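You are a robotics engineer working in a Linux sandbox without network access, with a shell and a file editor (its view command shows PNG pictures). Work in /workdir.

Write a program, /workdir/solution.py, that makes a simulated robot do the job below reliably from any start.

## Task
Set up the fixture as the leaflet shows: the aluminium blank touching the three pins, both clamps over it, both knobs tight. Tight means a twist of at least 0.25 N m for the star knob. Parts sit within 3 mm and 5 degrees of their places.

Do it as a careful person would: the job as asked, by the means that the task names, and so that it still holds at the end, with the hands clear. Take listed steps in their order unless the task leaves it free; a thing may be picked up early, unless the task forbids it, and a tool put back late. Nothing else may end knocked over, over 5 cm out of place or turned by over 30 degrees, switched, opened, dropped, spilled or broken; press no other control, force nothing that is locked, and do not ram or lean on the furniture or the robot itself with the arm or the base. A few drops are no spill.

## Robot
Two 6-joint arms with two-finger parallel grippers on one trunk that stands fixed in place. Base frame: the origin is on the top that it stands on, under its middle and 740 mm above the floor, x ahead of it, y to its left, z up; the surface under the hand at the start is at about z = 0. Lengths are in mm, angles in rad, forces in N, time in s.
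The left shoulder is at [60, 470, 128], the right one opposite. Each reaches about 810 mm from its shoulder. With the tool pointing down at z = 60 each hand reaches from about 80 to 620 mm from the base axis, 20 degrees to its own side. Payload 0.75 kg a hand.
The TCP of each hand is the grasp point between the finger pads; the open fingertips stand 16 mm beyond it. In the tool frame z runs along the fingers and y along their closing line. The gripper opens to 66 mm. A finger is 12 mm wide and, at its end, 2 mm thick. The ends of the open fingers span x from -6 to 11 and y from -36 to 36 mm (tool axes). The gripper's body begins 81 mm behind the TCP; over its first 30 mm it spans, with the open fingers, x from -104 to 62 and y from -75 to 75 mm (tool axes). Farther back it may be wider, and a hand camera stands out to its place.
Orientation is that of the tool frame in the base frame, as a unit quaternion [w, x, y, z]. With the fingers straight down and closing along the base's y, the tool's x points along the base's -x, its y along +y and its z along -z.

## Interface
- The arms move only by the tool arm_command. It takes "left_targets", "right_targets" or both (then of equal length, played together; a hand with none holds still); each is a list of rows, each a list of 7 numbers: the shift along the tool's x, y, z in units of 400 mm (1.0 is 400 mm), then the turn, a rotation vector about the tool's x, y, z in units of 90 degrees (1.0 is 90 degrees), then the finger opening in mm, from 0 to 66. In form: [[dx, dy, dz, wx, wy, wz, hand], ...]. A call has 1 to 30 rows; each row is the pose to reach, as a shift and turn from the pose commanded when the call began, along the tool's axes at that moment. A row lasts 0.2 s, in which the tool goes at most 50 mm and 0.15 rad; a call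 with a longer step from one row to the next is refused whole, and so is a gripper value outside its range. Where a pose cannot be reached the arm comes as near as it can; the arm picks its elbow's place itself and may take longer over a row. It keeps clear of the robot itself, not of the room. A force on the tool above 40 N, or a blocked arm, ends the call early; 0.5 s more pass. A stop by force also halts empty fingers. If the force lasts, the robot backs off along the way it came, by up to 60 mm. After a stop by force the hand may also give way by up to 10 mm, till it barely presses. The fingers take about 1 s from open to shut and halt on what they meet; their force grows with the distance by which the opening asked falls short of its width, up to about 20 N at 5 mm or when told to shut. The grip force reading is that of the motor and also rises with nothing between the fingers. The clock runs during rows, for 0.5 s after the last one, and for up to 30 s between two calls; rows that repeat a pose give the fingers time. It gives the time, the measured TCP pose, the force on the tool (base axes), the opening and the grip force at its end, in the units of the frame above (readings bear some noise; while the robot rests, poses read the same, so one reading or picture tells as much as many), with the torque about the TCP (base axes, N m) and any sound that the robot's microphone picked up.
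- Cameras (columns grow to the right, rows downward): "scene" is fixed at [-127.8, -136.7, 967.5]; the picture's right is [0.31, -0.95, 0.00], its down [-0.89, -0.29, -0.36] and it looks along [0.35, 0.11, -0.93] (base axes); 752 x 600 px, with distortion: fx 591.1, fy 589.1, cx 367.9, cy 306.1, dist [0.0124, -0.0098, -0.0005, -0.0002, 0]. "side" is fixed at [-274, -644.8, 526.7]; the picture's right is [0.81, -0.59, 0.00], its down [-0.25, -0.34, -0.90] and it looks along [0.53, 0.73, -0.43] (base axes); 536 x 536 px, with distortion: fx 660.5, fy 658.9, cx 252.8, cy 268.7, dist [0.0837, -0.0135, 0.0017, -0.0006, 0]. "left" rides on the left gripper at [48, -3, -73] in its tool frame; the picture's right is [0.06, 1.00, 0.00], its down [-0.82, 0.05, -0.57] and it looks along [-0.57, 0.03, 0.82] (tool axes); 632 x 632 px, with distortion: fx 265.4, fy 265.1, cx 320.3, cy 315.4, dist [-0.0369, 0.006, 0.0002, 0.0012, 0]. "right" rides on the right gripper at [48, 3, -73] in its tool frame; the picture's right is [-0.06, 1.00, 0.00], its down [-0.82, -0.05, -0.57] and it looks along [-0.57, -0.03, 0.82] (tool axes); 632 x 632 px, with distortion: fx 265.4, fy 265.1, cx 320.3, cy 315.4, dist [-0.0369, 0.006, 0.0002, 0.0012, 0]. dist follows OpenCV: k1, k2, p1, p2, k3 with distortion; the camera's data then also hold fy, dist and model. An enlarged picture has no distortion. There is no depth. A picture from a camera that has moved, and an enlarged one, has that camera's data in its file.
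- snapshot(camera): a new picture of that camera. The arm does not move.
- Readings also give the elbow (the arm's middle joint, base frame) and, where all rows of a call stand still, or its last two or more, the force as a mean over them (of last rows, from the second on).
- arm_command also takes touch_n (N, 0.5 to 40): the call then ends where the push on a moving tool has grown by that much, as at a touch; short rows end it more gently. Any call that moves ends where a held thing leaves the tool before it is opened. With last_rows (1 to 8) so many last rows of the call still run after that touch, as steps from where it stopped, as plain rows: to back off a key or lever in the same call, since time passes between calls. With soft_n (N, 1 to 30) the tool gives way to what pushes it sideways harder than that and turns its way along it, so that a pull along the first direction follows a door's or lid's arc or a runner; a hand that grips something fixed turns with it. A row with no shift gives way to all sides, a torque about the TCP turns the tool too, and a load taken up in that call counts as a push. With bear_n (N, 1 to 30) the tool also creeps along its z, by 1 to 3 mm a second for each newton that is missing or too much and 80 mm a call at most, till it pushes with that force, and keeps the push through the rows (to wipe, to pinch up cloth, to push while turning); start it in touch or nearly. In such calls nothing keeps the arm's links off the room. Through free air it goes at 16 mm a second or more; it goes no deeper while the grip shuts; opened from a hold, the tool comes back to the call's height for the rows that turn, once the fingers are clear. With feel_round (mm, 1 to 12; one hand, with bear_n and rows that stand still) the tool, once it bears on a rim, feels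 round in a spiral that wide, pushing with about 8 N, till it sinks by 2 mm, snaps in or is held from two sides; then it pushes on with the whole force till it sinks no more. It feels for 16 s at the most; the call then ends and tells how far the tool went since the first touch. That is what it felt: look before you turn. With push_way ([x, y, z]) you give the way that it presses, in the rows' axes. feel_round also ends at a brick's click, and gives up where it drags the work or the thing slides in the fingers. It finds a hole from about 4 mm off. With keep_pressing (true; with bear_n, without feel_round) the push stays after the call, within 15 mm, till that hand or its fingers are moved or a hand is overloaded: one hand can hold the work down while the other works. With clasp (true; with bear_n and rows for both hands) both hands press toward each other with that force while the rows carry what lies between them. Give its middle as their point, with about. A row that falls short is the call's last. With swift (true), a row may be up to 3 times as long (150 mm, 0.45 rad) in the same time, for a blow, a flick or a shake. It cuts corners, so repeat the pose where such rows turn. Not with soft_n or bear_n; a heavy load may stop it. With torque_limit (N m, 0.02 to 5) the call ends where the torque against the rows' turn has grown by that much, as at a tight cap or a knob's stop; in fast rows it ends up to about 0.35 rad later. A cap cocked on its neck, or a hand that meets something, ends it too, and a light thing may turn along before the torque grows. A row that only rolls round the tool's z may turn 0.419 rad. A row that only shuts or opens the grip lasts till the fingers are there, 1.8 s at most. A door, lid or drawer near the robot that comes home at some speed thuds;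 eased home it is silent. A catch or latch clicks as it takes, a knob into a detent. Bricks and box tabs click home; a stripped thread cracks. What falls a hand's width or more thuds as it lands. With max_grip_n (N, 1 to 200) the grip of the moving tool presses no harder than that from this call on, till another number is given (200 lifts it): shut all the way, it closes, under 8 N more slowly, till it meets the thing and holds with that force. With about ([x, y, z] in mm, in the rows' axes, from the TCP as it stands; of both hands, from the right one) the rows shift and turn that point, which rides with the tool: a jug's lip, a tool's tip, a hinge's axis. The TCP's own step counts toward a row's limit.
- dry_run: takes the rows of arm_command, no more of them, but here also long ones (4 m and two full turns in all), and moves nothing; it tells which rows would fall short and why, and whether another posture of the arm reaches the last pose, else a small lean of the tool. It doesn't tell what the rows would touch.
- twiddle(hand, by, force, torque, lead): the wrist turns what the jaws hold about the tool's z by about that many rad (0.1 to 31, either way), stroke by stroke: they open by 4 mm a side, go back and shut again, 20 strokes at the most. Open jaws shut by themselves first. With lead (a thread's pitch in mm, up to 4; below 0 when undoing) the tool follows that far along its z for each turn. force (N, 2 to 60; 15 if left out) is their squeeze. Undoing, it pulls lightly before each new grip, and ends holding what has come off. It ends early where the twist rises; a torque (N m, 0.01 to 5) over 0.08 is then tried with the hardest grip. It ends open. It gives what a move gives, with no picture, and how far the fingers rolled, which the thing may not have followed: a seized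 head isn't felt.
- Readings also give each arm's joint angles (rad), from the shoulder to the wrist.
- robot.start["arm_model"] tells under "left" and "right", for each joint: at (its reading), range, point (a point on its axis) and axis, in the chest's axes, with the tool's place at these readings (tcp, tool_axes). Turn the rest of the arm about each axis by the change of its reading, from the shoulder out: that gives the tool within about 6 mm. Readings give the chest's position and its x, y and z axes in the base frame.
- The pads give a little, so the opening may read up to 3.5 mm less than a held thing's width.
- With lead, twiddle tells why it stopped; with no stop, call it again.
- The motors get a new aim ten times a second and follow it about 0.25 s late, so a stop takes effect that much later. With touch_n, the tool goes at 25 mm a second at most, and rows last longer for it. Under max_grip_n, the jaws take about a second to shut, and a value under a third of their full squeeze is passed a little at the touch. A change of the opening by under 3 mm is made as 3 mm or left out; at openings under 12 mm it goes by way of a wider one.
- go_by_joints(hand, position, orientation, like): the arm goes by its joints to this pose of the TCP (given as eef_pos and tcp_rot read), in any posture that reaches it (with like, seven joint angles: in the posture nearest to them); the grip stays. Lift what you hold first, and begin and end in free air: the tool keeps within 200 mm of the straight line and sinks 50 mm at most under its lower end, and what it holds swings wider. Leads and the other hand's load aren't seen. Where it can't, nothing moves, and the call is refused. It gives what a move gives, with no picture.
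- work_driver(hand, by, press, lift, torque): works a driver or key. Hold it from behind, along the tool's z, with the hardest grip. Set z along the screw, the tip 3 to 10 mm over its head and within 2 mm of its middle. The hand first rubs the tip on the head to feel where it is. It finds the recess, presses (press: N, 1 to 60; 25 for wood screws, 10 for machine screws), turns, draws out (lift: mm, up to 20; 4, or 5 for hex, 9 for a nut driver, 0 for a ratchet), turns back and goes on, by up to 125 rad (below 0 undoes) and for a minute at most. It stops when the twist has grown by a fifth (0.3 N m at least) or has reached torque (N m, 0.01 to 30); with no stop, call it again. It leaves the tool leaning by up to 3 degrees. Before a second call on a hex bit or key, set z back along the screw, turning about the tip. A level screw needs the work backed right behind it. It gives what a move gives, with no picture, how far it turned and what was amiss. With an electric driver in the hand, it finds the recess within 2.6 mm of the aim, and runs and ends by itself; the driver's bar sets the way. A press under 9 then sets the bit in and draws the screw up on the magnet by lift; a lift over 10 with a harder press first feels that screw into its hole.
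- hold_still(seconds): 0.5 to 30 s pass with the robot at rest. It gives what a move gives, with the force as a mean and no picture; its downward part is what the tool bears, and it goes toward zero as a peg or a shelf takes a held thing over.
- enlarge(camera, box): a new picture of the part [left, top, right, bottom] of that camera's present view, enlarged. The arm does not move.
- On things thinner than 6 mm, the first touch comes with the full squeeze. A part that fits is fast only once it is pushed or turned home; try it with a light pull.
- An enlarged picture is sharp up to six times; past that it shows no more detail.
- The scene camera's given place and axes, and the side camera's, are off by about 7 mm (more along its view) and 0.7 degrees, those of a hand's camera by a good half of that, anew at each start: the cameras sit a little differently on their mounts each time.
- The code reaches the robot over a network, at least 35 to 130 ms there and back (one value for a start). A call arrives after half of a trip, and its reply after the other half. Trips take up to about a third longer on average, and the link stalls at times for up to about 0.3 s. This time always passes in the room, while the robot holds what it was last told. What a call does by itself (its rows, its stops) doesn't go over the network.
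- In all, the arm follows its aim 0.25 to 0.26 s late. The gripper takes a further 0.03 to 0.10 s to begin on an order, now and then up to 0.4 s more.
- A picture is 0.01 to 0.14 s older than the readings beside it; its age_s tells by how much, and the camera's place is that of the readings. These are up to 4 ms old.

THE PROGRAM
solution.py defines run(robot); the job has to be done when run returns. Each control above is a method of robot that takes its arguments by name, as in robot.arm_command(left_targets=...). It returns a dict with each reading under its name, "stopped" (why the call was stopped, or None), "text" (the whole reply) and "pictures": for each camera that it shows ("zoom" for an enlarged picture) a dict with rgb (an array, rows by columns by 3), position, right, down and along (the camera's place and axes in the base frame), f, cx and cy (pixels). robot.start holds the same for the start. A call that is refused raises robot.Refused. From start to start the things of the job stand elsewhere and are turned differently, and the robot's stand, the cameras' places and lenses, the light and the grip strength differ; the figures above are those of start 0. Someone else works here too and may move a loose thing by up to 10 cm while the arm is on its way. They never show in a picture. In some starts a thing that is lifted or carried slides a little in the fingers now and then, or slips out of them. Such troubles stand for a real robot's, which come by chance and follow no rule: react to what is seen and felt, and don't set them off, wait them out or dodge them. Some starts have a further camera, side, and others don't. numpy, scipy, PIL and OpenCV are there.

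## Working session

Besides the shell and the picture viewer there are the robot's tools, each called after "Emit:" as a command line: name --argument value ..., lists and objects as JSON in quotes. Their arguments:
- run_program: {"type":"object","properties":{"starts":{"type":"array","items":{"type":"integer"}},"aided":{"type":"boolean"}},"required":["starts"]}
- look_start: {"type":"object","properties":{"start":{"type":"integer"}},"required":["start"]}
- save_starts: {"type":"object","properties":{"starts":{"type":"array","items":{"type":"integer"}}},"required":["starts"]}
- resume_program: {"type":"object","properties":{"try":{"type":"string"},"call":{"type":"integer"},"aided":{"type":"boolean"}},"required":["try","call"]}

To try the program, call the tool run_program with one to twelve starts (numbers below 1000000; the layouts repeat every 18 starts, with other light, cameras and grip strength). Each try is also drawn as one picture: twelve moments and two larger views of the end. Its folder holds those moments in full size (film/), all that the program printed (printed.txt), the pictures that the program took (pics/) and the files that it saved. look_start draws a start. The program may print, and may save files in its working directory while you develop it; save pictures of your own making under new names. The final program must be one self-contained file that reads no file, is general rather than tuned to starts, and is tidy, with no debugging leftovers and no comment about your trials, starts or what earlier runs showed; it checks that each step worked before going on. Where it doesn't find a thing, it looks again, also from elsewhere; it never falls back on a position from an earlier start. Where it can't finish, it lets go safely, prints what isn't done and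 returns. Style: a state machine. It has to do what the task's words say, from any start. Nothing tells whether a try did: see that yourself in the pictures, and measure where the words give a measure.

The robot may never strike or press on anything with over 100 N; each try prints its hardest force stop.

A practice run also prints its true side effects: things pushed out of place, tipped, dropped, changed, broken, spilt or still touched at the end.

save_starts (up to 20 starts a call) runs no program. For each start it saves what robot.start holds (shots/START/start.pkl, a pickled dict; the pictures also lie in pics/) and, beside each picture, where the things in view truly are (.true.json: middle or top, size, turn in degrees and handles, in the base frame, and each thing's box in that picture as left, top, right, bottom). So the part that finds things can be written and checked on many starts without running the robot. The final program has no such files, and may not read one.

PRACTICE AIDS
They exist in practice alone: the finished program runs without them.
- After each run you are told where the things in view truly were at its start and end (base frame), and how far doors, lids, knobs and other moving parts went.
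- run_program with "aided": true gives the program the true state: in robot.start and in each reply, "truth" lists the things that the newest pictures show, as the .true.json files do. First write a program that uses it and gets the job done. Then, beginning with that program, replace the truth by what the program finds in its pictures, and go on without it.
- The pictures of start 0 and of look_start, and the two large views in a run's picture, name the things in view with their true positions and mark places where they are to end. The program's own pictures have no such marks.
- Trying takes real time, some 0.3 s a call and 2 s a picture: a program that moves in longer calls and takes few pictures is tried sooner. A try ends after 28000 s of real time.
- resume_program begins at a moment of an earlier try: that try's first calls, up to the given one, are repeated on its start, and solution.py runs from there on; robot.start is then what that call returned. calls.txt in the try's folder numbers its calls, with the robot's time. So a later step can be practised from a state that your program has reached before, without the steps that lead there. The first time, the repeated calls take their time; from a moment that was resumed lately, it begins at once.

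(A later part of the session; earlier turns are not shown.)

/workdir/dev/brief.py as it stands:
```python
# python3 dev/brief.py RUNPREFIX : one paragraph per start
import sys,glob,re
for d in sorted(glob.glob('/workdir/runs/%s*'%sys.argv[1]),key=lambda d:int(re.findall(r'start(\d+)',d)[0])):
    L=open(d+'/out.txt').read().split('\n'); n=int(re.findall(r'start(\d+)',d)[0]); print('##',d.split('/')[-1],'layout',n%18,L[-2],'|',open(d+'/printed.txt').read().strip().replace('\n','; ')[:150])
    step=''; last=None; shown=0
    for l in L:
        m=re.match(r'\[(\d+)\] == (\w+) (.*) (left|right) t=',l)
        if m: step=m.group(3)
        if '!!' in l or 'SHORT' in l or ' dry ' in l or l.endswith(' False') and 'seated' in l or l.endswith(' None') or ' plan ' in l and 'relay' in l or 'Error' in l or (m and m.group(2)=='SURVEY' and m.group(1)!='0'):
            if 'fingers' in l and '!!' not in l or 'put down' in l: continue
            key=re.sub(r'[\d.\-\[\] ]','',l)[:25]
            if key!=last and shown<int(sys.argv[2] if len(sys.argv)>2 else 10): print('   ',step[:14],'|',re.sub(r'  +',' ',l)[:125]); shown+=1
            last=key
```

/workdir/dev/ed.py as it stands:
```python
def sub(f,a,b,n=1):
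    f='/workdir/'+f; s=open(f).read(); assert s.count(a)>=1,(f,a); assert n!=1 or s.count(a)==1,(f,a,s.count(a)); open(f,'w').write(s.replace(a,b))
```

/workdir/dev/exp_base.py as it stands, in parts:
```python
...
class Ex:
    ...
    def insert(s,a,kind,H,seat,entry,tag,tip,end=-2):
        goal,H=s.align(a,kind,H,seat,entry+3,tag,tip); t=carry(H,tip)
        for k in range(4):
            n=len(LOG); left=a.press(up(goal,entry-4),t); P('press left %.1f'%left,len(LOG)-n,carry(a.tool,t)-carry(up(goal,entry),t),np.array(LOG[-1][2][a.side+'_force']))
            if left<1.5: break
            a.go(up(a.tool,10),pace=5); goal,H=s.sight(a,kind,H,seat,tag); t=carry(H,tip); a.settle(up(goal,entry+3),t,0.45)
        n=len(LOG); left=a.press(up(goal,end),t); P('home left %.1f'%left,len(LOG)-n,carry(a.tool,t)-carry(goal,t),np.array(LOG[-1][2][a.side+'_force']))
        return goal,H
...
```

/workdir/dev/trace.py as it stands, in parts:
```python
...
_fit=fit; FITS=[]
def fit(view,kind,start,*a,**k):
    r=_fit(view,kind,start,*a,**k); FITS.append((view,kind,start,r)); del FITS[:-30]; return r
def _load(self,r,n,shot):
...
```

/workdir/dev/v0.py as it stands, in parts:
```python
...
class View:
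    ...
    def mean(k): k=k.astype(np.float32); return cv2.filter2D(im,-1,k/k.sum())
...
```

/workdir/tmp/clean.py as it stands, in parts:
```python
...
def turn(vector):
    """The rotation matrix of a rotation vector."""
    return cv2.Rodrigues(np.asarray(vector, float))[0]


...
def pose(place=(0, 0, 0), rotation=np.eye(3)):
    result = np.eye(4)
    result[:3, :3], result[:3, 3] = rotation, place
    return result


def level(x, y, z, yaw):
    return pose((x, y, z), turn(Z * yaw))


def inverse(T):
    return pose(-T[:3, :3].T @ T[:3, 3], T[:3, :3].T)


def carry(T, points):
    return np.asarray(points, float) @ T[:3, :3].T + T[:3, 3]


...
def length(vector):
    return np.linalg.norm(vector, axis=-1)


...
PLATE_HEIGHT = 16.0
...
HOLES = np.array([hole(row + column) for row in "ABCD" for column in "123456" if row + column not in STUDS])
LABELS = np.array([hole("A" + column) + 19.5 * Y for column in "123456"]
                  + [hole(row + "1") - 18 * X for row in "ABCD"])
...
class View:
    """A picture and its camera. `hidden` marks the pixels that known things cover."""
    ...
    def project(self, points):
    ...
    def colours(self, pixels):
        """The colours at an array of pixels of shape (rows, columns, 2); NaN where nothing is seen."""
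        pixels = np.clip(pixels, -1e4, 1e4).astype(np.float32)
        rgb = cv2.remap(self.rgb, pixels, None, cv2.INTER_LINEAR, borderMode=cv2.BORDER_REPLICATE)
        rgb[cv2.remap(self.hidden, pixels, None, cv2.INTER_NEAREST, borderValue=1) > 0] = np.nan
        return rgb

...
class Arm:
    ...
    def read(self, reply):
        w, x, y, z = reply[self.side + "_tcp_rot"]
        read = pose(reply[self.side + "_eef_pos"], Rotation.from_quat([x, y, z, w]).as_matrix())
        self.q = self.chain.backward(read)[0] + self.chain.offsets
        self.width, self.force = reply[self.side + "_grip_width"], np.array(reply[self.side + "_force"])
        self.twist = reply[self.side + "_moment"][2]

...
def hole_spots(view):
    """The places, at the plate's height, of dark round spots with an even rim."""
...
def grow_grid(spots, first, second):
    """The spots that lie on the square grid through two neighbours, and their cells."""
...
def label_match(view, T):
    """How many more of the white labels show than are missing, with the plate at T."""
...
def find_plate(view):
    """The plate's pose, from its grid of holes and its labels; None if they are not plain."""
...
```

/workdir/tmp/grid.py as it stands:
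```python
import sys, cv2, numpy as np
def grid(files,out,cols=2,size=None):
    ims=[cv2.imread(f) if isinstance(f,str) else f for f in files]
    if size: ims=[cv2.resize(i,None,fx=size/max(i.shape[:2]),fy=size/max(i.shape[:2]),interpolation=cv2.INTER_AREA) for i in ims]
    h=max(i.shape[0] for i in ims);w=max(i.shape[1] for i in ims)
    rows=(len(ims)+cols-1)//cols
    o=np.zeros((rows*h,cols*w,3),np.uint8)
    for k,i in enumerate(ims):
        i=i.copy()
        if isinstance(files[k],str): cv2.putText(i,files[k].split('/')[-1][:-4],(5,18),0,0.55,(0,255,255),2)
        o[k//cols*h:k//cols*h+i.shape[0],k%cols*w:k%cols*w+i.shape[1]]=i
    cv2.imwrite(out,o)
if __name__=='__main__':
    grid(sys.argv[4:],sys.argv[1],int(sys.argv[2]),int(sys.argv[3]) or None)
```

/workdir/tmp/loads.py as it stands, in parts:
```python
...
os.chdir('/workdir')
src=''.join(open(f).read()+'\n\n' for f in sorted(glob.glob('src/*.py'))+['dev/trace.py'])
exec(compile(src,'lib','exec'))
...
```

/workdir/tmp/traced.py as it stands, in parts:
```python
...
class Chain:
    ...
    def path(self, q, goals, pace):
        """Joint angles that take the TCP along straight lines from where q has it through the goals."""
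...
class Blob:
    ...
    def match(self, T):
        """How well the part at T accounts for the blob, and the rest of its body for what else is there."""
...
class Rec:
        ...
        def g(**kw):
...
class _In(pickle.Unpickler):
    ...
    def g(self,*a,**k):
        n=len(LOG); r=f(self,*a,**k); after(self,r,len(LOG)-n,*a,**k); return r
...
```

```bash
cd /workdir && for d in runs/022* runs/023*; do echo $d $(stat -c %y $d/solution.py | cut -c12-19) $(stat -c %y $(ls $d/map*.png | head -1) | cut -c12-19) $(stat -c %y $d/out.txt | cut -c12-19) $(tail -n 1 $d/out.txt | cut -c1-20); done; python3 dev/brief.py 023 15 | grep -v 'dry ' | cut -c1-170
```

```text
runs/022_start18 21:45:38 21:46:07 21:49:35 [145] settle 0 [-0.
runs/022_start19 21:45:37 21:46:07 22:13:29 [604] cpu 109
runs/022_start20 21:45:38 21:46:07 22:14:56 [681] cpu 119
runs/022_start25 21:46:27 21:47:03 22:16:45 [731] cpu 118
runs/022_start26 21:46:01 21:46:39 22:13:49 [628] cpu 111
runs/022_start27 21:46:01 21:46:34 22:12:31 [560] cpu 109
runs/022_start28 21:46:26 21:47:02 22:15:14 [647] cpu 114
runs/022_start29 21:46:28 21:47:45 22:14:17 [613] cpu 124
runs/022_start32 21:46:01 21:46:38 21:50:02 [129] plate 0.84 71
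runs/022_start33 21:45:39 21:46:07 22:11:39 [554] cpu 106
runs/022_start35 21:45:59 21:46:34 22:12:33 [572] cpu 105
runs/022_start40 21:46:24 21:46:57 22:13:49 [608] cpu 113
runs/023_start36 22:20:46 22:21:12 22:24:29 [172] parts blank [
runs/023_start38 22:21:49 22:22:19 23:19:31 [681] cpu 304
runs/023_start39 22:20:47 22:21:14 23:17:45 [655] cpu 316
runs/023_start41 22:21:14 22:21:45 23:18:39 [649] cpu 293
runs/023_start42 22:21:47 22:22:16 22:55:33 [210] press 5 [-0.
runs/023_start43 22:21:43 22:22:09 23:21:25 [799] cpu 308
runs/023_start48 22:21:14 22:21:41 22:54:38 [263] == SEAT blank
runs/023_start49 22:20:46 22:21:11 23:15:58 [570] cpu 304
runs/023_start50 22:20:51 22:21:17 22:54:45 [240] plan left rel
runs/023_start52 22:21:19 22:21:48 23:16:25 [581] cpu 287
runs/023_start54 22:21:14 22:21:43 22:54:58 [223] settle 0 [-0.
runs/023_start68 22:21:46 22:22:15 23:18:46 [638] cpu 317
## 023_start36 layout 0 [172]  parts blank [('upright', 426, 88, 20, 0.71, 0.0)] | 
## 023_start38 layout 2 [681] cpu 304 | 
    pin in B1 | [146] plan left relay w 16 o 38 c 0 tilt 2 at [171.9 152.2 36.6] q [ 1.2 0.1 2.1 -0. 0.9 0.6] effort 0.1
    knob tight on  | [424] !! Trouble the part is not where it was
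     | [676] seated knob tight on B6 0.18 share 0.09 [ 0.1 0.1 0.7 -0. 0. 0.1] z 39.7 False
## 023_start39 layout 3 [655] cpu 316 | 
    clamp on B6 | [305] plan right relay w 24 o 46 c 4 tilt 10 at [ 125.9 -217.6 21.7] q [ 1.5 -0. 2.4 -0.2 0.8 -1.3] effort 2.4
    clamp on B6 | [362] !! Stopped stopped in row 12 (right hand): the held thing left the tool; the commanded pose is now the measured one
## 023_start41 layout 5 [649] cpu 293 | 
     | [39] == SURVEY left t=72
    clamp on B6 | [351] plan right relay w 24 o 46 c 4 tilt 9 at [ 113.6 -263.6 34.4] q [ 1.4 -0.2 2.5 -0.2 0.9 -1.2] effort 0.7
     | [648] seated clamp on B6 0.70 share 1.00 [ 1.9 1.5 -1.9 0.1 -0.1 1.2] z -2.0 False
## 023_start42 layout 6 [210]  press 5 [-0.   0.2 -0.5] strain 0.0 F [ 0.1 -1.2  3.3] | 
## 023_start43 layout 7 [799] cpu 308 | 
    blank against  | [208] !! Stopped stopped in row 18 (left hand): the held thing left the tool; the commanded pose is now the measured one
    clamp on B6 | [312] plan right relay w 12 o 21 c 0 tilt 31 at [ 352.3 -184.7 19.3] q [0.6 0.6 1.4 0.2 1.5 0.6] effort 23.0
    knob tight on  | [490] plan right relay w 38 o 60 c 0 tilt 0 at [ 367.9 -266.1 26.6] q [ 0.6 0.2 2. -0.1 0.9 0.8] effort 0.0
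    knob tight on  | [656] plan right relay w 33 o 55 c 0 tilt 0 at [ 317.3 -210.1 27.5] q [ 0.8 0.2 2. -0.1 0.9 -0.2] effort 0.0
## 023_start48 layout 12 [263] == SEAT blank against the pins left t=536 | 
    blank against  | [207] !! Stopped stopped in row 4 (left hand): the held thing left the tool; the commanded pose is now the measured one
## 023_start49 layout 13 [570] cpu 304 | 
## 023_start50 layout 14 [240]  plan left relay w 16 o 38 c 0 tilt 45 at [120.2  50.3  21.6] q [ 1.3  0.2  2.3 -1.8  0.4  2.2] effort 5.8 | 
    pin in A4 | [210] !! Trouble the part does not go into its place
    pin in A4 | [240] plan left relay w 16 o 38 c 0 tilt 45 at [120.2 50.3 21.6] q [ 1.3 0.2 2.3 -1.8 0.4 2.2] effort 5.8
## 023_start52 layout 16 [581] cpu 287 | 
    clamp on D3 | [225] plan left relay w 24 o 46 c 0 tilt 11 at [428.7 155.6 27.6] q [ 0.6 0.5 1.6 -0.2 1. -2.3] effort 4.9
## 023_start54 layout 0 [223]  settle 0 [-0.1 -0.   1.1] | 
     | [28] == SURVEY right t=43
## 023_start68 layout 14 [638] cpu 317 | 
    knob tight on  | [363] plan left relay w 38 o 60 c 0 tilt 8 at [396.4 11.3 25.6] q [ 0.9 0.8 1.1 0. 1.2 -0.1] effort 0.4
     | [634] seated pin in B1 0.00 share 0.00 [ 0. 0. 0. 0. 0. -0.] z 0.0 None
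```

```bash
cd /workdir && python3 - <<'E'
import sys; sys.path.insert(0,'dev')
from ed import sub
sub('dev/trace.py',"r=_fit(view,kind,start,*a,**k); FITS.append((view,kind,start,r)); del FITS[:-30]; return r","r=_fit(view,kind,start,*a,**k); FITS[:]=[f for f in FITS[-30:] if f[0] is view]+[(view,kind,start,r)]; return r")
E
awk -F'[][]' '$2>=75 && $2<=242' runs/023_start50/out.txt | grep -v 'route' | cut -c1-150 | head -90; echo; awk -F'[][]' '$2>=15 && $2<=30' runs/023_start54/out.txt | cut -c1-120;  awk -F'[][]' '$2>=19 && $2<=40' runs/023_start41/out.txt | cut -c1-120
```

```text
[76]  press 3 [-0.5 -0.  -2.5] strain 0.0 F [-0.5  0.5  3.3]
[80]  press 4 [0.1 0.4 2.4] strain 6.7 F [-1.8 -4.1 15. ]
[83] == VERIFY pin in A2 right t=149
[84]  plate 0.86 527 [ 0.2  0.2  0.2  0.1  0.2 -0. ]
[84]  seated pin in A2 0.86 share 0.99 [ 0.1  0.1 -0.  -0.   0.5  0. ] z -13.0 True
[84] == NEXT pin in A2 right t=149
[84] == LOCATE pin in A4 right t=149
[90]  parts pin [('upright', 469, 46, 24, 0.86, 0.0)]
[90] == GRASP pin in A4 left t=164
[91]  plan left direct w 16 o 38 c 0 tilt 15 at [462.3  47.9  35. ] q [0.9 0.7 1.1 0.2 1.1 2.4] effort 0.9
[94]  parts pin [('upright', 469, 46, 24, 0.96, 0.0)]
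[96]  settle 2 [-0.4 -0.2  0.9]
[106]  press 10 [-1.   0.6  0.3] strain 0.0 F [-2.2  3.2  1.2]
[107]  settle 1 [-0.8  0.3 -0.6]
[110]  load 0.75 [-0.5  0.4  1.1  0.   0.   0. ] vs plan [-0.1  0.4  0.9  0.   0.3  0. ] w 14.7
[110] == SEAT pin in A4 left t=196
[113]  load 0.89 [ 1.5  0.3  2.6 -0.   0.4 -0. ] vs plan [-12.4   0.7  -0.6  -0.  -19.3  -0. ] w 14.7
[113]  plate 0.89 480 [0.4 1.  0.5 0.2 0.1 0.2]
[115]  settle 2 [ 0.1 -0.3 -1.1]
[116]  load 1.00 [ 1.1 -0.3 -3.1  0.  -0.1  0. ] vs plan [-11.2   0.4  -3.6  -0.  -19.4  -0. ] w 14.7
[116]  plate 0.94 511 [ 0.1  0.8  0.7 -0.  -0.   0.3]
[122]  settle 6 [ 0.3 -0.7  0.2]
[130]  press 8 [ 0.7 -0.5  0.9] strain 8.9 F [-0.4 -7.6  9. ]
[132]  press 2 [ 0.2 -0.9 11.6] strain 6.9 F [ 0.   8.1 10.7]
[135]  load 1.00 [-0.5 -0.1  0.4  0.   0.   0. ] vs plan [-11.7   0.3  -3.2   0.  -19.3   0. ] w 14.4
[135]  plate 0.93 718 [-0.   0.4  0.2 -0.1  0.1  0.1]
[139]  settle 4 [ 0.6  0.4 -0.1]
[145]  press 6 [-0.  -0.3  0.4] strain 5.6 F [ -0.4 -11.8   2. ]
[147]  press 2 [ 0.6 -0.8 11.3] strain 6.9 F [-1.2 -5.9  9.9]
[150]  load 1.00 [-0.1 -0.   0.2  0.   0.   0. ] vs plan [-11.8   0.3  -3.    0.  -19.3   0. ] w 14.4
[150]  plate 0.93 710 [-0.3  0.2  0.2 -0.2  0.1 -0. ]
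[154]  settle 4 [ 0.  -0.1 -0.4]
[157]  press 3 [0.2 0.5 0.2] strain 1.5 F [-0.1 -4.3  2.5]
[161]  press 4 [ 1.  -0.7 11.2] strain 10.1 F [ 1.4 -9.9  6. ]
[164]  load 1.00 [ 0.1  0.  -0.2  0.   0.1  0. ] vs plan [-11.6   0.3  -3.2   0.1 -19.2   0. ] w 14.4
[164]  plate 0.92 713 [-0.1  0.1  0.3 -0.1  0.1 -0. ]
[171]  settle 7 [ 0.2 -1.3  1.8]
[175]  press 4 [0.2 0.2 0.4] strain 1.3 F [-0.4  0.   5.8]
[177]  press 2 [ 0.6 -1.2 11. ] strain 6.9 F [-0.9 -5.5 12.9]
[180]  load 1.00 [-0.3 -0.   0.4  0.  -0.   0. ] vs plan [-11.9   0.3  -2.8   0.1 -19.2   0. ] w 14.4
[180]  plate 0.94 737 [-0.   0.3  0.3 -0.1  0.   0.1]
[187]  settle 7 [ 0.4  0.5 -1.4]
[190]  press 3 [ 0.4  0.6 -0.4] strain 1.4 F [ -0.6 -13.1   0.3]
[195]  press 5 [ 0.7 -0.2 10.5] strain 11.3 F [0.3 3.4 9.8]
[198]  load 1.00 [-0.  -0.1  0.   0.   0.   0. ] vs plan [-12.    0.2  -2.8   0.1 -19.2   0. ] w 14.4
[198]  plate 0.93 707 [-0.  -0.1  0.3 -0.1 -0.   0. ]
[203]  settle 5 [-0.1  0.4 -1.3]
[206]  press 3 [ 1.4  0.9 -0.2] strain 2.1 F [ 0.7 11.   0.4]
[208]  press 2 [ 2.1 -1.2 10.7] strain 7.2 F [ 0.7 -1.8  8.3]
[210] !! Trouble the part does not go into its place
[210] == RECOVER pin in A4 left t=329
[211] == RELAY pin in A4 left t=330
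[212]  put down (array([350., -60.,   0.]), array([0., 0., 1.]))
[215]  load 1.00 [-0.4  0.2  0.7  0.   0.1  0. ] vs plan [-12.3   0.4  -2.1   0.1 -19.1   0. ] w 14.4
[216]  put down (array([110., 100.,   0.]), array([0., 0., 1.]))
[219]  load 1.00 [ 0.  -0.  -0.2  0.  -0.1  0. ] vs plan [-12.3   0.4  -2.3   0.1 -19.2   0. ] w 14.4
[220]  put down (array([110.,  20.,   0.]), array([0., 0., 1.]))
[223]  load 1.00 [-0.1 -0.   0.2  0.   0.   0. ] vs plan [-12.4   0.4  -2.1   0.2 -19.1   0. ] w 14.4
[225]  settle 2 [-0.3 -0.5  0.1]
[231]  press 6 [ 1.  -0.3  2.6] strain 5.0 F [-0.9  3.1  8. ]
[234] == LOCATE pin in A4 left t=378
[238]  parts pin [('side', 119, 44, 8, 0.73, 0.0)]
[238] == GRASP pin in A4 left t=386
[240]  put down (array([330., 240.,   0.]), array([0., 0., 1.]))
[240]  plan left relay w 16 o 38 c 0 tilt 45 at [120.2  50.3  21.6] q [ 1.3  0.2  2.3 -1.8  0.4  2.2] effort 5.8

[16]  fingers True
[16]  no plate
[18]  fingers True
[18]  no plate
[18] == CALIBRATE  right t=23
[21]  plate 0.94 630 [ 1.   1.4  2.8 -0.1 -0.2 -0. ]
[24]  no plate
[28]  no plate
[28] == SURVEY  right t=43
[21]  plate 0.87 630 [ 0.8 -1.1 -3.2  0.5 -0.5 -0.1]
[24]  plate 0.83 566 [ 0.  -0.1 -0.3  0.1  0.1 -0.1]
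[28]  plate 0.83 587 [ 1.1 -0.5 -0.3  0.   0.  -0.2]
[33]  plate 0.92 595 [ 0.6  4.1  5.6  0.3  1.2 -0.2]
[36]  no plate
[39]  no plate
[39] == SURVEY  left t=72
```

```bash
cd /workdir && python3 tmp/grid.py tmp/g.png 2 700 runs/023_start50/n0110_load.jpg runs/023_start50/n0113_load.jpg runs/023_start50/n0116_load.jpg runs/023_start50/n0223_load.jpg; awk -F'[][]' '$2>=28 && $2<=105' runs/023_start54/out.txt | grep -v fingers | cut -c1-90 | paste -sd'|' | sed 's/  */ /g' | cut -c1-2500; ls runs/023_start54/pics | head -30 | tr '\n' ' '
```

```text
[28] no plate|[28] == SURVEY right t=43|[32] no plate|[34] no plate|[36] plate 0.90 553 [ 0.4 0.6 -0.8 0.4 -0.1 0. ]|[38] no plate|[40] no plate|[42] no plate|[45] no plate|[47] no plate|[49] plate 0.98 569 [ 0.3 0. 1.6 -0.1 0.2 -0.1]|[51] plate 0.99 465 [ 0.1 -0.5 0.5 0. 0.2 -0. ]|[53] plate 0.96 527 [ 1.2 -2.6 -2.4 -0. -0.2 0.2]|[55] no plate|[55] == CALIBRATE left t=83|[58] no plate|[61] no plate|[65] no plate|[65] == SURVEY right t=103|[68] plate 0.90 480 [-0.2 -0.5 -0.8 0.1 0.2 -0.1]|[70] no plate|[72] plate 0.89 348 [ 0.3 1.4 2.6 -0.3 -0. 0.2]|[74] no plate|[77] plate 0.99 543 [-0. 1. -0.4 -0.1 -0.2 0.1]|[79] no plate|[81] no plate|[83] no plate|[83] == CALIBRATE left t=131|[86] plate 0.95 631 [-0.1 -0.1 1.2 -0.1 0.2 -0. ]|[89] plate 0.88 539 [-0.5 0.6 0.8 -0.5 -0. -0.1]|[93] no plate|[98] plate 0.87 586 [ 0.1 0.9 -0.1 0.5 -0.2 -0. ]|[101] plate 0.79 623 [ 2. -0.3 0.1 0.2 -0.1 0. ]|[104] plate 0.85 634 [-0.2 -1. -0. 0.3 0.1 -0.1]|[104] == NEXT left t=179|[104] == LOCATE pin in A2 left t=179|[104] parts pin []|[104] parts pin []|[104] parts pin []|[104] parts pin []|[104] parts pin [('upright', 443, 215, 25, 0.98, 0.0), ('upright', 488, 235, 25, 0.96, 0.|[104] parts pin [('upright', 487, 235, 25, 0.88, 0.0), ('upright',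 442, 216, 25, 0.83, 0.|[104] parts pin [('side', 463, 213, 8, 0.93, 0.0), ('upright', 203, 268, 25, 0.87, 0.0), |[104] parts pin [('upright', 204, 267, 24, 0.97, 0.0)]
000_left.json 000_left.png 000_right.json 000_right.png 000_scene.json 000_scene.png 000_side.json 000_side.png 003_left.json 003_left.png 006_left.json 006_left.png 008_left.json 008_left.png 011_left.json 011_left.png 014_right.json 014_right.png 016_right.json 016_right.png 019_right.json 019_right.png 021_right.json 021_right.png 025_right.json 025_right.png 029_right.json 029_right.png 034_right.json 034_right.png 
```

View /workdir/tmp/g.png

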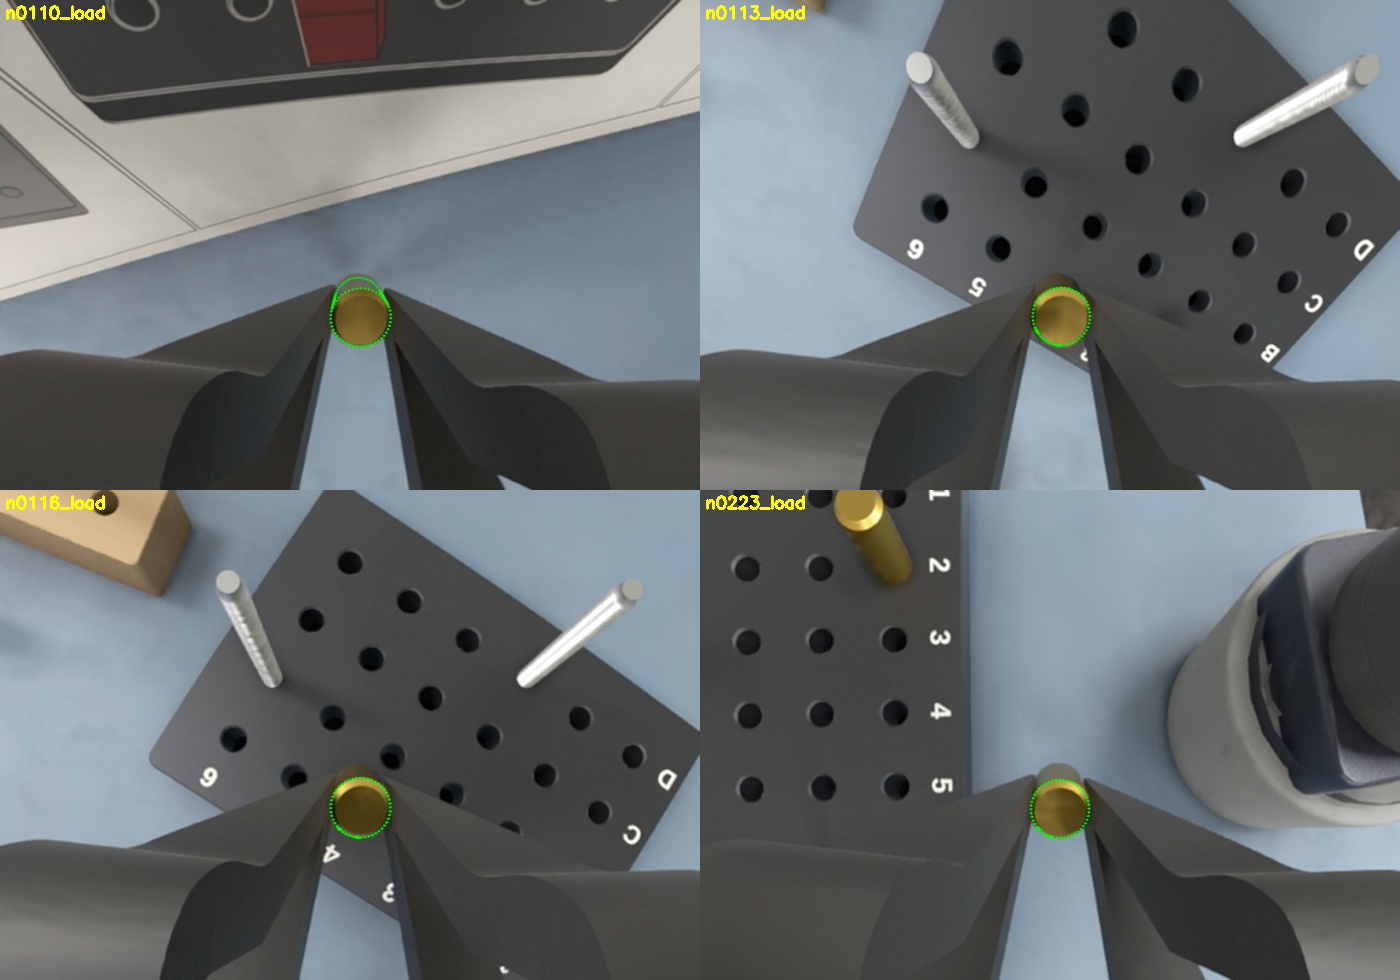

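```bash
cd /workdir && python3 - <<'E'
import glob,re
for f in sorted(glob.glob('runs/0[12][0-9]*/out.txt')):
    step=''
    for l in open(f):
        m=re.match(r'\[(\d+)\] == (\w+) (\w+)',l)
        if m: step=m.group(3); st=m.group(2)
        m=re.match(r'\[(\d+)\]  load ([\d.]+) \[(.*?)\] vs plan \[(.*?)\]',l)
        if m and f>'runs/018':
            a=[float(x) for x in m.group(3).split()]; b=[float(x) for x in m.group(4).split()]
            if step!=globals().get('ls') or st=='GRASP': prev=[0]*6
            ls=step
            d=[x-y for x,y in zip(b,prev)]; prev=b
            if abs(d[4])>5 or max(abs(d[0]),abs(d[2]))>4: print(f[5:-8],m.group(1),st,step,m.group(2),[round(x) for x in d])
E
ls runs/023_start54/pics/*.png | sed 's/.*\///' | tr '\n' ' '; python3 tmp/grid.py tmp/g.png 3 500 runs/023_start54/pics/{025,029}_right.png $(ls runs/023_start54/pics/0[5-9]*.png | sed -n '4,6p') $(ls runs/023_start41/pics/03*.png | tail -1)
```

```text
018_start14 84 SEAT pin 1.00 [-12, 0, -4, 0, -20, 0]
018_start14 115 SEAT pin 0.98 [-2, 1, 4, 0, 0, 0]
018_start14 574 GRASP pin 1.00 [-3, 0, 4, 0, -1, 0]
018_start14 660 SEAT pin 1.00 [-6, 0, 0, -1, -9, 0]
020_start14 119 SEAT pin 0.97 [-6, 0, -1, 0, -9, 0]
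020_start14 232 GRASP pin 1.00 [-4, 0, 7, 0, 0, 0]
020_start3 188 GRASP pin 0.67 [-10, 0, 5, 0, -31, 0]
020_start3 288 RELAY pin 0.73 [-2, 0, 5, 0, 0, 0]
020_start3 291 RELAY pin 0.68 [-13, 0, 1, 0, -20, 0]
020_start3 336 GRASP pin 1.00 [-2, 0, 7, 0, -2, 0]
021_start0 249 GRASP pin 0.51 [0, -3, 4, 0, 0, 2]
021_start14 215 SEAT pin 0.76 [12, 0, -2, 0, 20, 0]
021_start14 226 RELAY pin 0.92 [-11, 0, 4, 0, -20, 0]
021_start17 493 GRASP clamp 0.96 [-4, 0, 1, 0, -17, -1]
021_start2 187 GRASP pin 0.82 [-3, 0, 5, 0, 0, 0]
021_start4 62 GRASP pin 0.89 [0, 0, 12, 0, 0, 0]
021_start4 536 GRASP knob 0.55 [7, 0, 5, 0, 22, 0]
021_start4 539 SEAT knob 0.54 [0, 0, 6, 0, 6, 0]
022_start29 225 SEAT blank 0.94 [0, 0, 6, -1, 0, 0]
022_start33 255 SEAT clamp 0.99 [0, 0, 4, 0, 2, 0]
023_start38 268 SEAT blank 0.99 [1, 0, 5, 0, 0, 0]
023_start50 113 SEAT pin 0.89 [-12, 0, -2, 0, -20, 0]
000_left.png 000_right.png 000_scene.png 000_side.png 003_left.png 006_left.png 008_left.png 011_left.png 014_right.png 016_right.png 019_right.png 021_right.png 025_right.png 029_right.png 034_right.png 039_right.png 042_right.png 044_right.png 046_right.png 049_right.png 051_right.png 055_left.png 057_left.png 060_left.png 062_left.png 064_left.png 067_left.png 071_right.png 075_right.png 080_right.png 084_right.png 086_right.png 088_right.png 091_right.png 094_left.png 097_left.png 099_left.png 101_left.png 105_right.png 109_right.png 114_right.png 120_left.png 124_left.png 127_left.png 132_left.png 137_left.png 152_left.png 156_left.png 160_left.png 172_left.png 192_left.png 196_left.png 202_left.png 216_left.png 220_left.png 223_left.png 239_left.png 243_left.png 248_left.png 264_left.png 
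```

```bash
cd /workdir && python3 - <<'E'
import cv2,numpy as np
fs=['018_start14/n0084','018_start14/n0660','020_start14/n0119','020_start3/n0188','020_start3/n0291','021_start14/n0215','021_start4/n0062','021_start4/n0536']
ims=[]
for f in fs:
    im=cv2.imread('runs/%s_load.jpg'%f); im=cv2.resize(im[270:470,320:520],(350,350),interpolation=cv2.INTER_CUBIC); cv2.putText(im,f,(3,15),0,0.5,(0,255,255),1); ims.append(im)
cv2.imwrite('tmp/h.png',np.vstack([np.hstack(ims[:4]),np.hstack(ims[4:])]))
E
python3 tmp/grid.py tmp/g.png 3 450 runs/023_start54/pics/{025,029,071,075,080,114}_right.png
```

```text
(no output)
```

View /workdir/tmp/h.png

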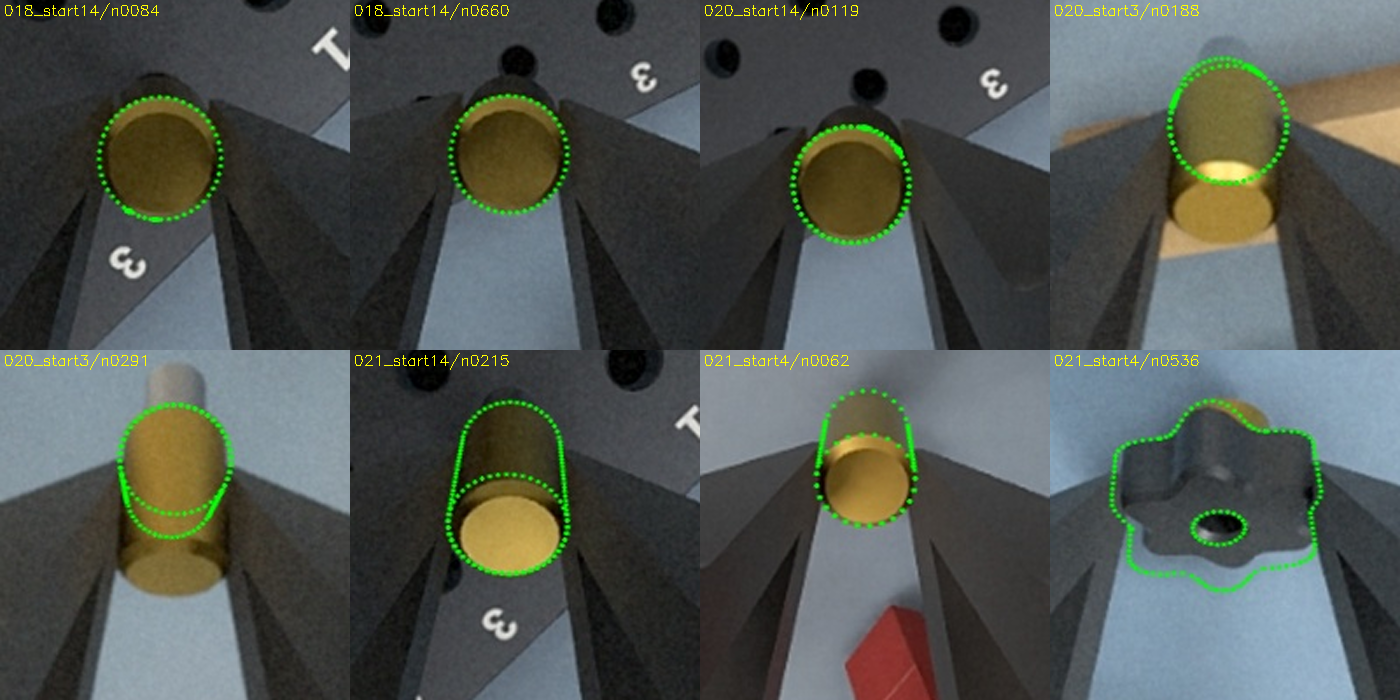

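View /workdir/tmp/g.png

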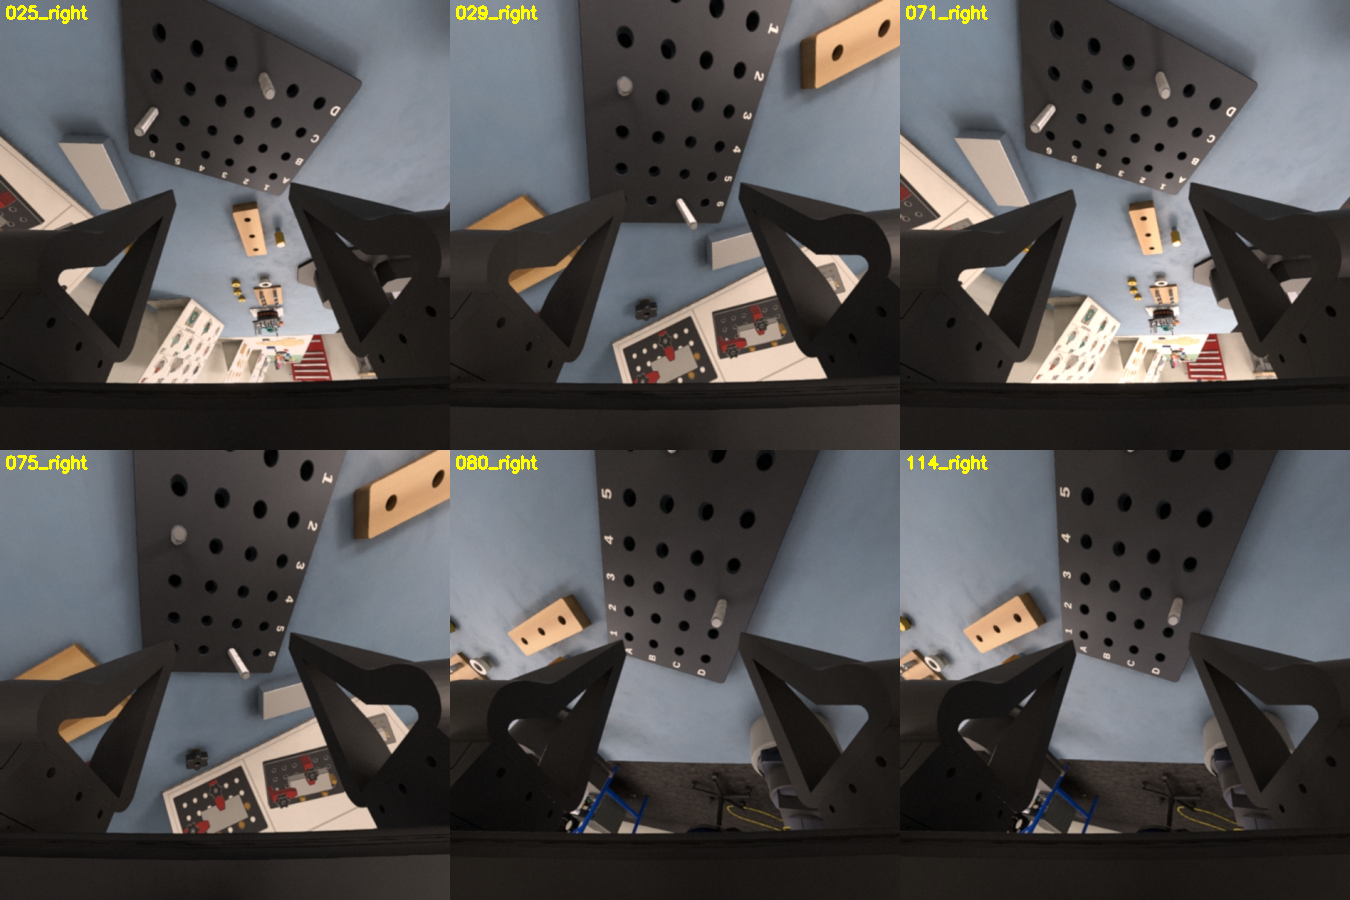

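```bash
cd /workdir && awk -F'[][]' '$2>=196 && $2<=228' runs/021_start14/out.txt | grep -E 'plan|parts|==|!!' | cut -c1-140; cat > tmp/p1.py <<'E'
import sys,json,glob,cv2,numpy as np
exec(open('/workdir/tmp/clean.py').read())
def load(f):
    j=json.load(open(f[:-4]+'.json')); j['rgb']=cv2.imread(f)[:,:,::-1]; return j
for f in sys.argv[1:]:
    view=View(load(f)); spots=hole_spots(view)
    gaps = length(spots[:, None] - spots)
    grids = [grow_grid(spots, spots[i], spots[j]) for i in np.argsort(-(abs(gaps - 36) < 16).sum(1))[:8]
             for j in np.nonzero(abs(gaps[i] - 30) < 6)[0][:2]]
    print(f[-14:],len(spots),[len(g[0]) for g in grids],np.sort(np.sort(gaps,1)[:,1]).round()[:24].astype(int),find_plate(view) is not None)
    sp,cl=max(grids,key=lambda g:len(g[0]),default=((),()))
    if len(sp)>6:
        pixels = view.project(np.c_[sp, np.full(len(sp), PLATE_HEIGHT)])
        _, spin, place = cv2.solvePnP(cl, pixels, view.matrix, view.dist, flags=cv2.SOLVEPNP_SQPNP)
        grid = view.camera @ pose(place.ravel(), turn(spin)); gs=[]
        for i, j, quarter in itertools.product(range(-5, 5), range(-5, 5), range(4)):
            shift = level(30 * i + 15, 30 * j + 15, 0, quarter * math.pi / 2)
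            strays = (length(cl[:, None] - carry(shift, HOLES)).min(1) > 1).sum()
            if strays < 2: gs.append((round(label_match(view, grid @ shift),1),int(strays)))
        print('   ',grid[2].round(3),sorted(gs)[::-1][:4])
E
python3 tmp/p1.py runs/023_start54/pics/{021,025,029,071,075,080,114}_right.png
```

```text
[200]  load 0.72 [-0.1  0.1  0.7  0.   0.   0. ] vs plan [-2.   0.   2.2 -0.  -0.1 -0.4] w 14.7
[200] == SEAT pin in A2 left t=320
[206]  load 0.69 [ 0.2  0.1 -0.4 -0.  -0.   0. ] vs plan [-1.8  0.1  1.8 -0.  -0.1 -0.4] w 14.7
[215]  load 0.76 [ 1.6 -0.1 -3.1  0.   0.1 -0. ] vs plan [ 9.9 -0.   0.  -0.1 20.  -0.4] w 14.7
[221] !! Stopped stopped in row 4 (left hand): the arm was blocked (hand on something outside); the commanded pose is now the measured one
[221] == RECOVER pin in A2 left t=352
[222] == RELAY pin in A2 left t=353
[226]  load 0.92 [-1.5  0.   5.  -0.  -0.1 -0. ] vs plan [-0.7  0.   4.5  0.  -0.2 -0.4] w 14.7
/021_right.png 2 [] [111 111] False
/025_right.png 25 [23, 23, 23, 23, 23, 23, 23, 23, 23, 23, 23, 23, 23, 23, 23, 23] [28 28 28 28 28 28 29 29 29 29 29 29 29 29 29 29 29 29 29 29 29 30 45 45] True
    [-7.000e-03 -3.100e-02  9.990e-01  8.623e+00] [(np.float64(4.8), 1)]
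/029_right.png 21 [19, 19, 19, 19, 19, 19, 19, 19, 19, 19, 19, 19, 19, 19, 19, 19] [ 27  27  27  27  28  28  28  28  28  28  28  29  29  29  29  29  29  29
  45  45 184] False
    [-0.034 -0.013  0.999  7.279] [(np.float64(3.4), 1)]
/071_right.png 25 [23, 23, 23, 23, 23, 23, 23, 23, 23, 23, 23, 23, 23, 23, 23, 23] [27 27 28 28 28 28 28 29 29 29 29 29 29 29 29 29 29 29 29 29 29 29 46 46] True
    [-4.000e-03 -2.800e-02  1.000e+00  8.672e+00] [(np.float64(4.8), 1)]
/075_right.png 22 [18, 18, 18, 18, 18, 18, 19, 19, 19, 19, 18, 18, 18, 18, 18, 18] [ 24  24  28  28  28  28  28  28  28  28  28  28  28  29  29  29  29  29
  29  44  44 183] False
    [-0.034 -0.01   0.999  6.001] [(np.float64(3.4), 1)]
/080_right.png 23 [19, 19, 19, 19, 19, 19, 19, 19, 19, 19, 19, 19, 19, 19, 19, 19] [ 27  27  27  27  27  28  28  28  28  28  28  28  28  28  28  29  29  29
  29  44  44  44 239] True
    [ 0.008 -0.032  0.999  5.319] [(np.float64(2.5), 0), (np.float64(-3.0), 1)]
/114_right.png 22 [19, 19, 19, 19, 19, 19, 19, 19, 19, 19, 19, 19, 20, 20, 20, 20] [27 27 27 27 27 28 28 28 28 28 28 28 28 28 28 28 29 29 29 44 44 44] False
    [ 0.009 -0.04   0.999  3.519] [(np.float64(2.5), 1)]
```

```bash
cd /workdir && cat > tmp/p2.py <<'E'
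import sys,json,glob,cv2,numpy as np,pickle
exec(open('/workdir/tmp/clean.py').read())
np.set_printoptions(precision=1,suppress=True,linewidth=200)
def load(f):
    j=json.load(open(f[:-4]+'.json')); j['rgb']=cv2.imread(f)[:,:,::-1]; return j
def lm(view,T):
    patch = np.array([[x, y, 0] for x in range(-3, 4) for y in range(-4, 5)])
    ground = view.colours(view.project(carry(T, HOLES + 15 * X))[None]).mean(-1)
    shades = view.colours(view.project(carry(T, LABELS[:, None] + patch))).mean(-1)
    shades, ground = shades[np.isfinite(shades).all(1)], ground[np.isfinite(ground)]
    if not len(shades) or not len(ground): return np.zeros((2,0))
    return np.percentile((shades + 6) / (np.median(ground) + 6), [15, 90], axis=1)
out=[]
for f in sys.argv[1:]:
    view=View(load(f)); tool=view.camera@inverse(inverse(pose())@pose()); spots=hole_spots(view)
    gaps = length(spots[:, None] - spots)
    grids = [grow_grid(spots, spots[i], spots[j]) for i in np.argsort(-(abs(gaps - 36) < 16).sum(1))[:8] for j in np.nonzero(abs(gaps[i] - 30) < 6)[0][:2]]
    sp,cl=max(grids,key=lambda g:len(g[0]),default=((),()))
    if len(sp)>6:
        pixels = view.project(np.c_[sp, np.full(len(sp), PLATE_HEIGHT)])
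        _, spin, place = cv2.solvePnP(cl, pixels, view.matrix, view.dist, flags=cv2.SOLVEPNP_SQPNP)
        grid = view.camera @ pose(place.ravel(), turn(spin)); gs=[]
        for i, j, quarter in itertools.product(range(-5, 5), range(-5, 5), range(4)):
            shift = level(30 * i + 15, 30 * j + 15, 0, quarter * math.pi / 2)
            strays = (length(cl[:, None] - carry(shift, HOLES)).min(1) > 1).sum()
            if strays < 2: gs.append((label_match(view, grid @ shift),int(strays),grid@shift))
        T=max(gs,key=lambda g:g[0])[2]; d,b=lm(view,T); print(f[-14:],d,b)
        im=view.rgb[:,:,::-1].astype(np.uint8).copy()
        for p in view.project(carry(T,LABELS)): cv2.circle(im,tuple(np.int32(p)),2,(0,0,255),-1)
        for p in pixels: cv2.circle(im,tuple(np.int32(p)),2,(0,255,0),-1)
        out.append(im[:360])
cv2.imwrite('/workdir/tmp/g.png',np.hstack(out[:2]))
E
python3 tmp/p2.py runs/023_start54/pics/{029,114,025}_right.png
```

```text
/029_right.png [2.  1.8 1.5 1.1 1.6 1.4] [4.3 4.1 3.8 3.6 3.4 3.2]
/114_right.png [1.8 1.8 1.4 1.  0.9 1.8 2.4 1.5 1.8] [3.3 3.1 3.1 3.1 3.  3.4 3.3 3.1 3.2]
/025_right.png [2.  1.9 1.5 1.1 1.2 1.  2.1 2.4 1.5 1.4] [3.3 3.2 2.9 2.9 2.6 2.7 3.5 3.3 3.3 3.5]
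```

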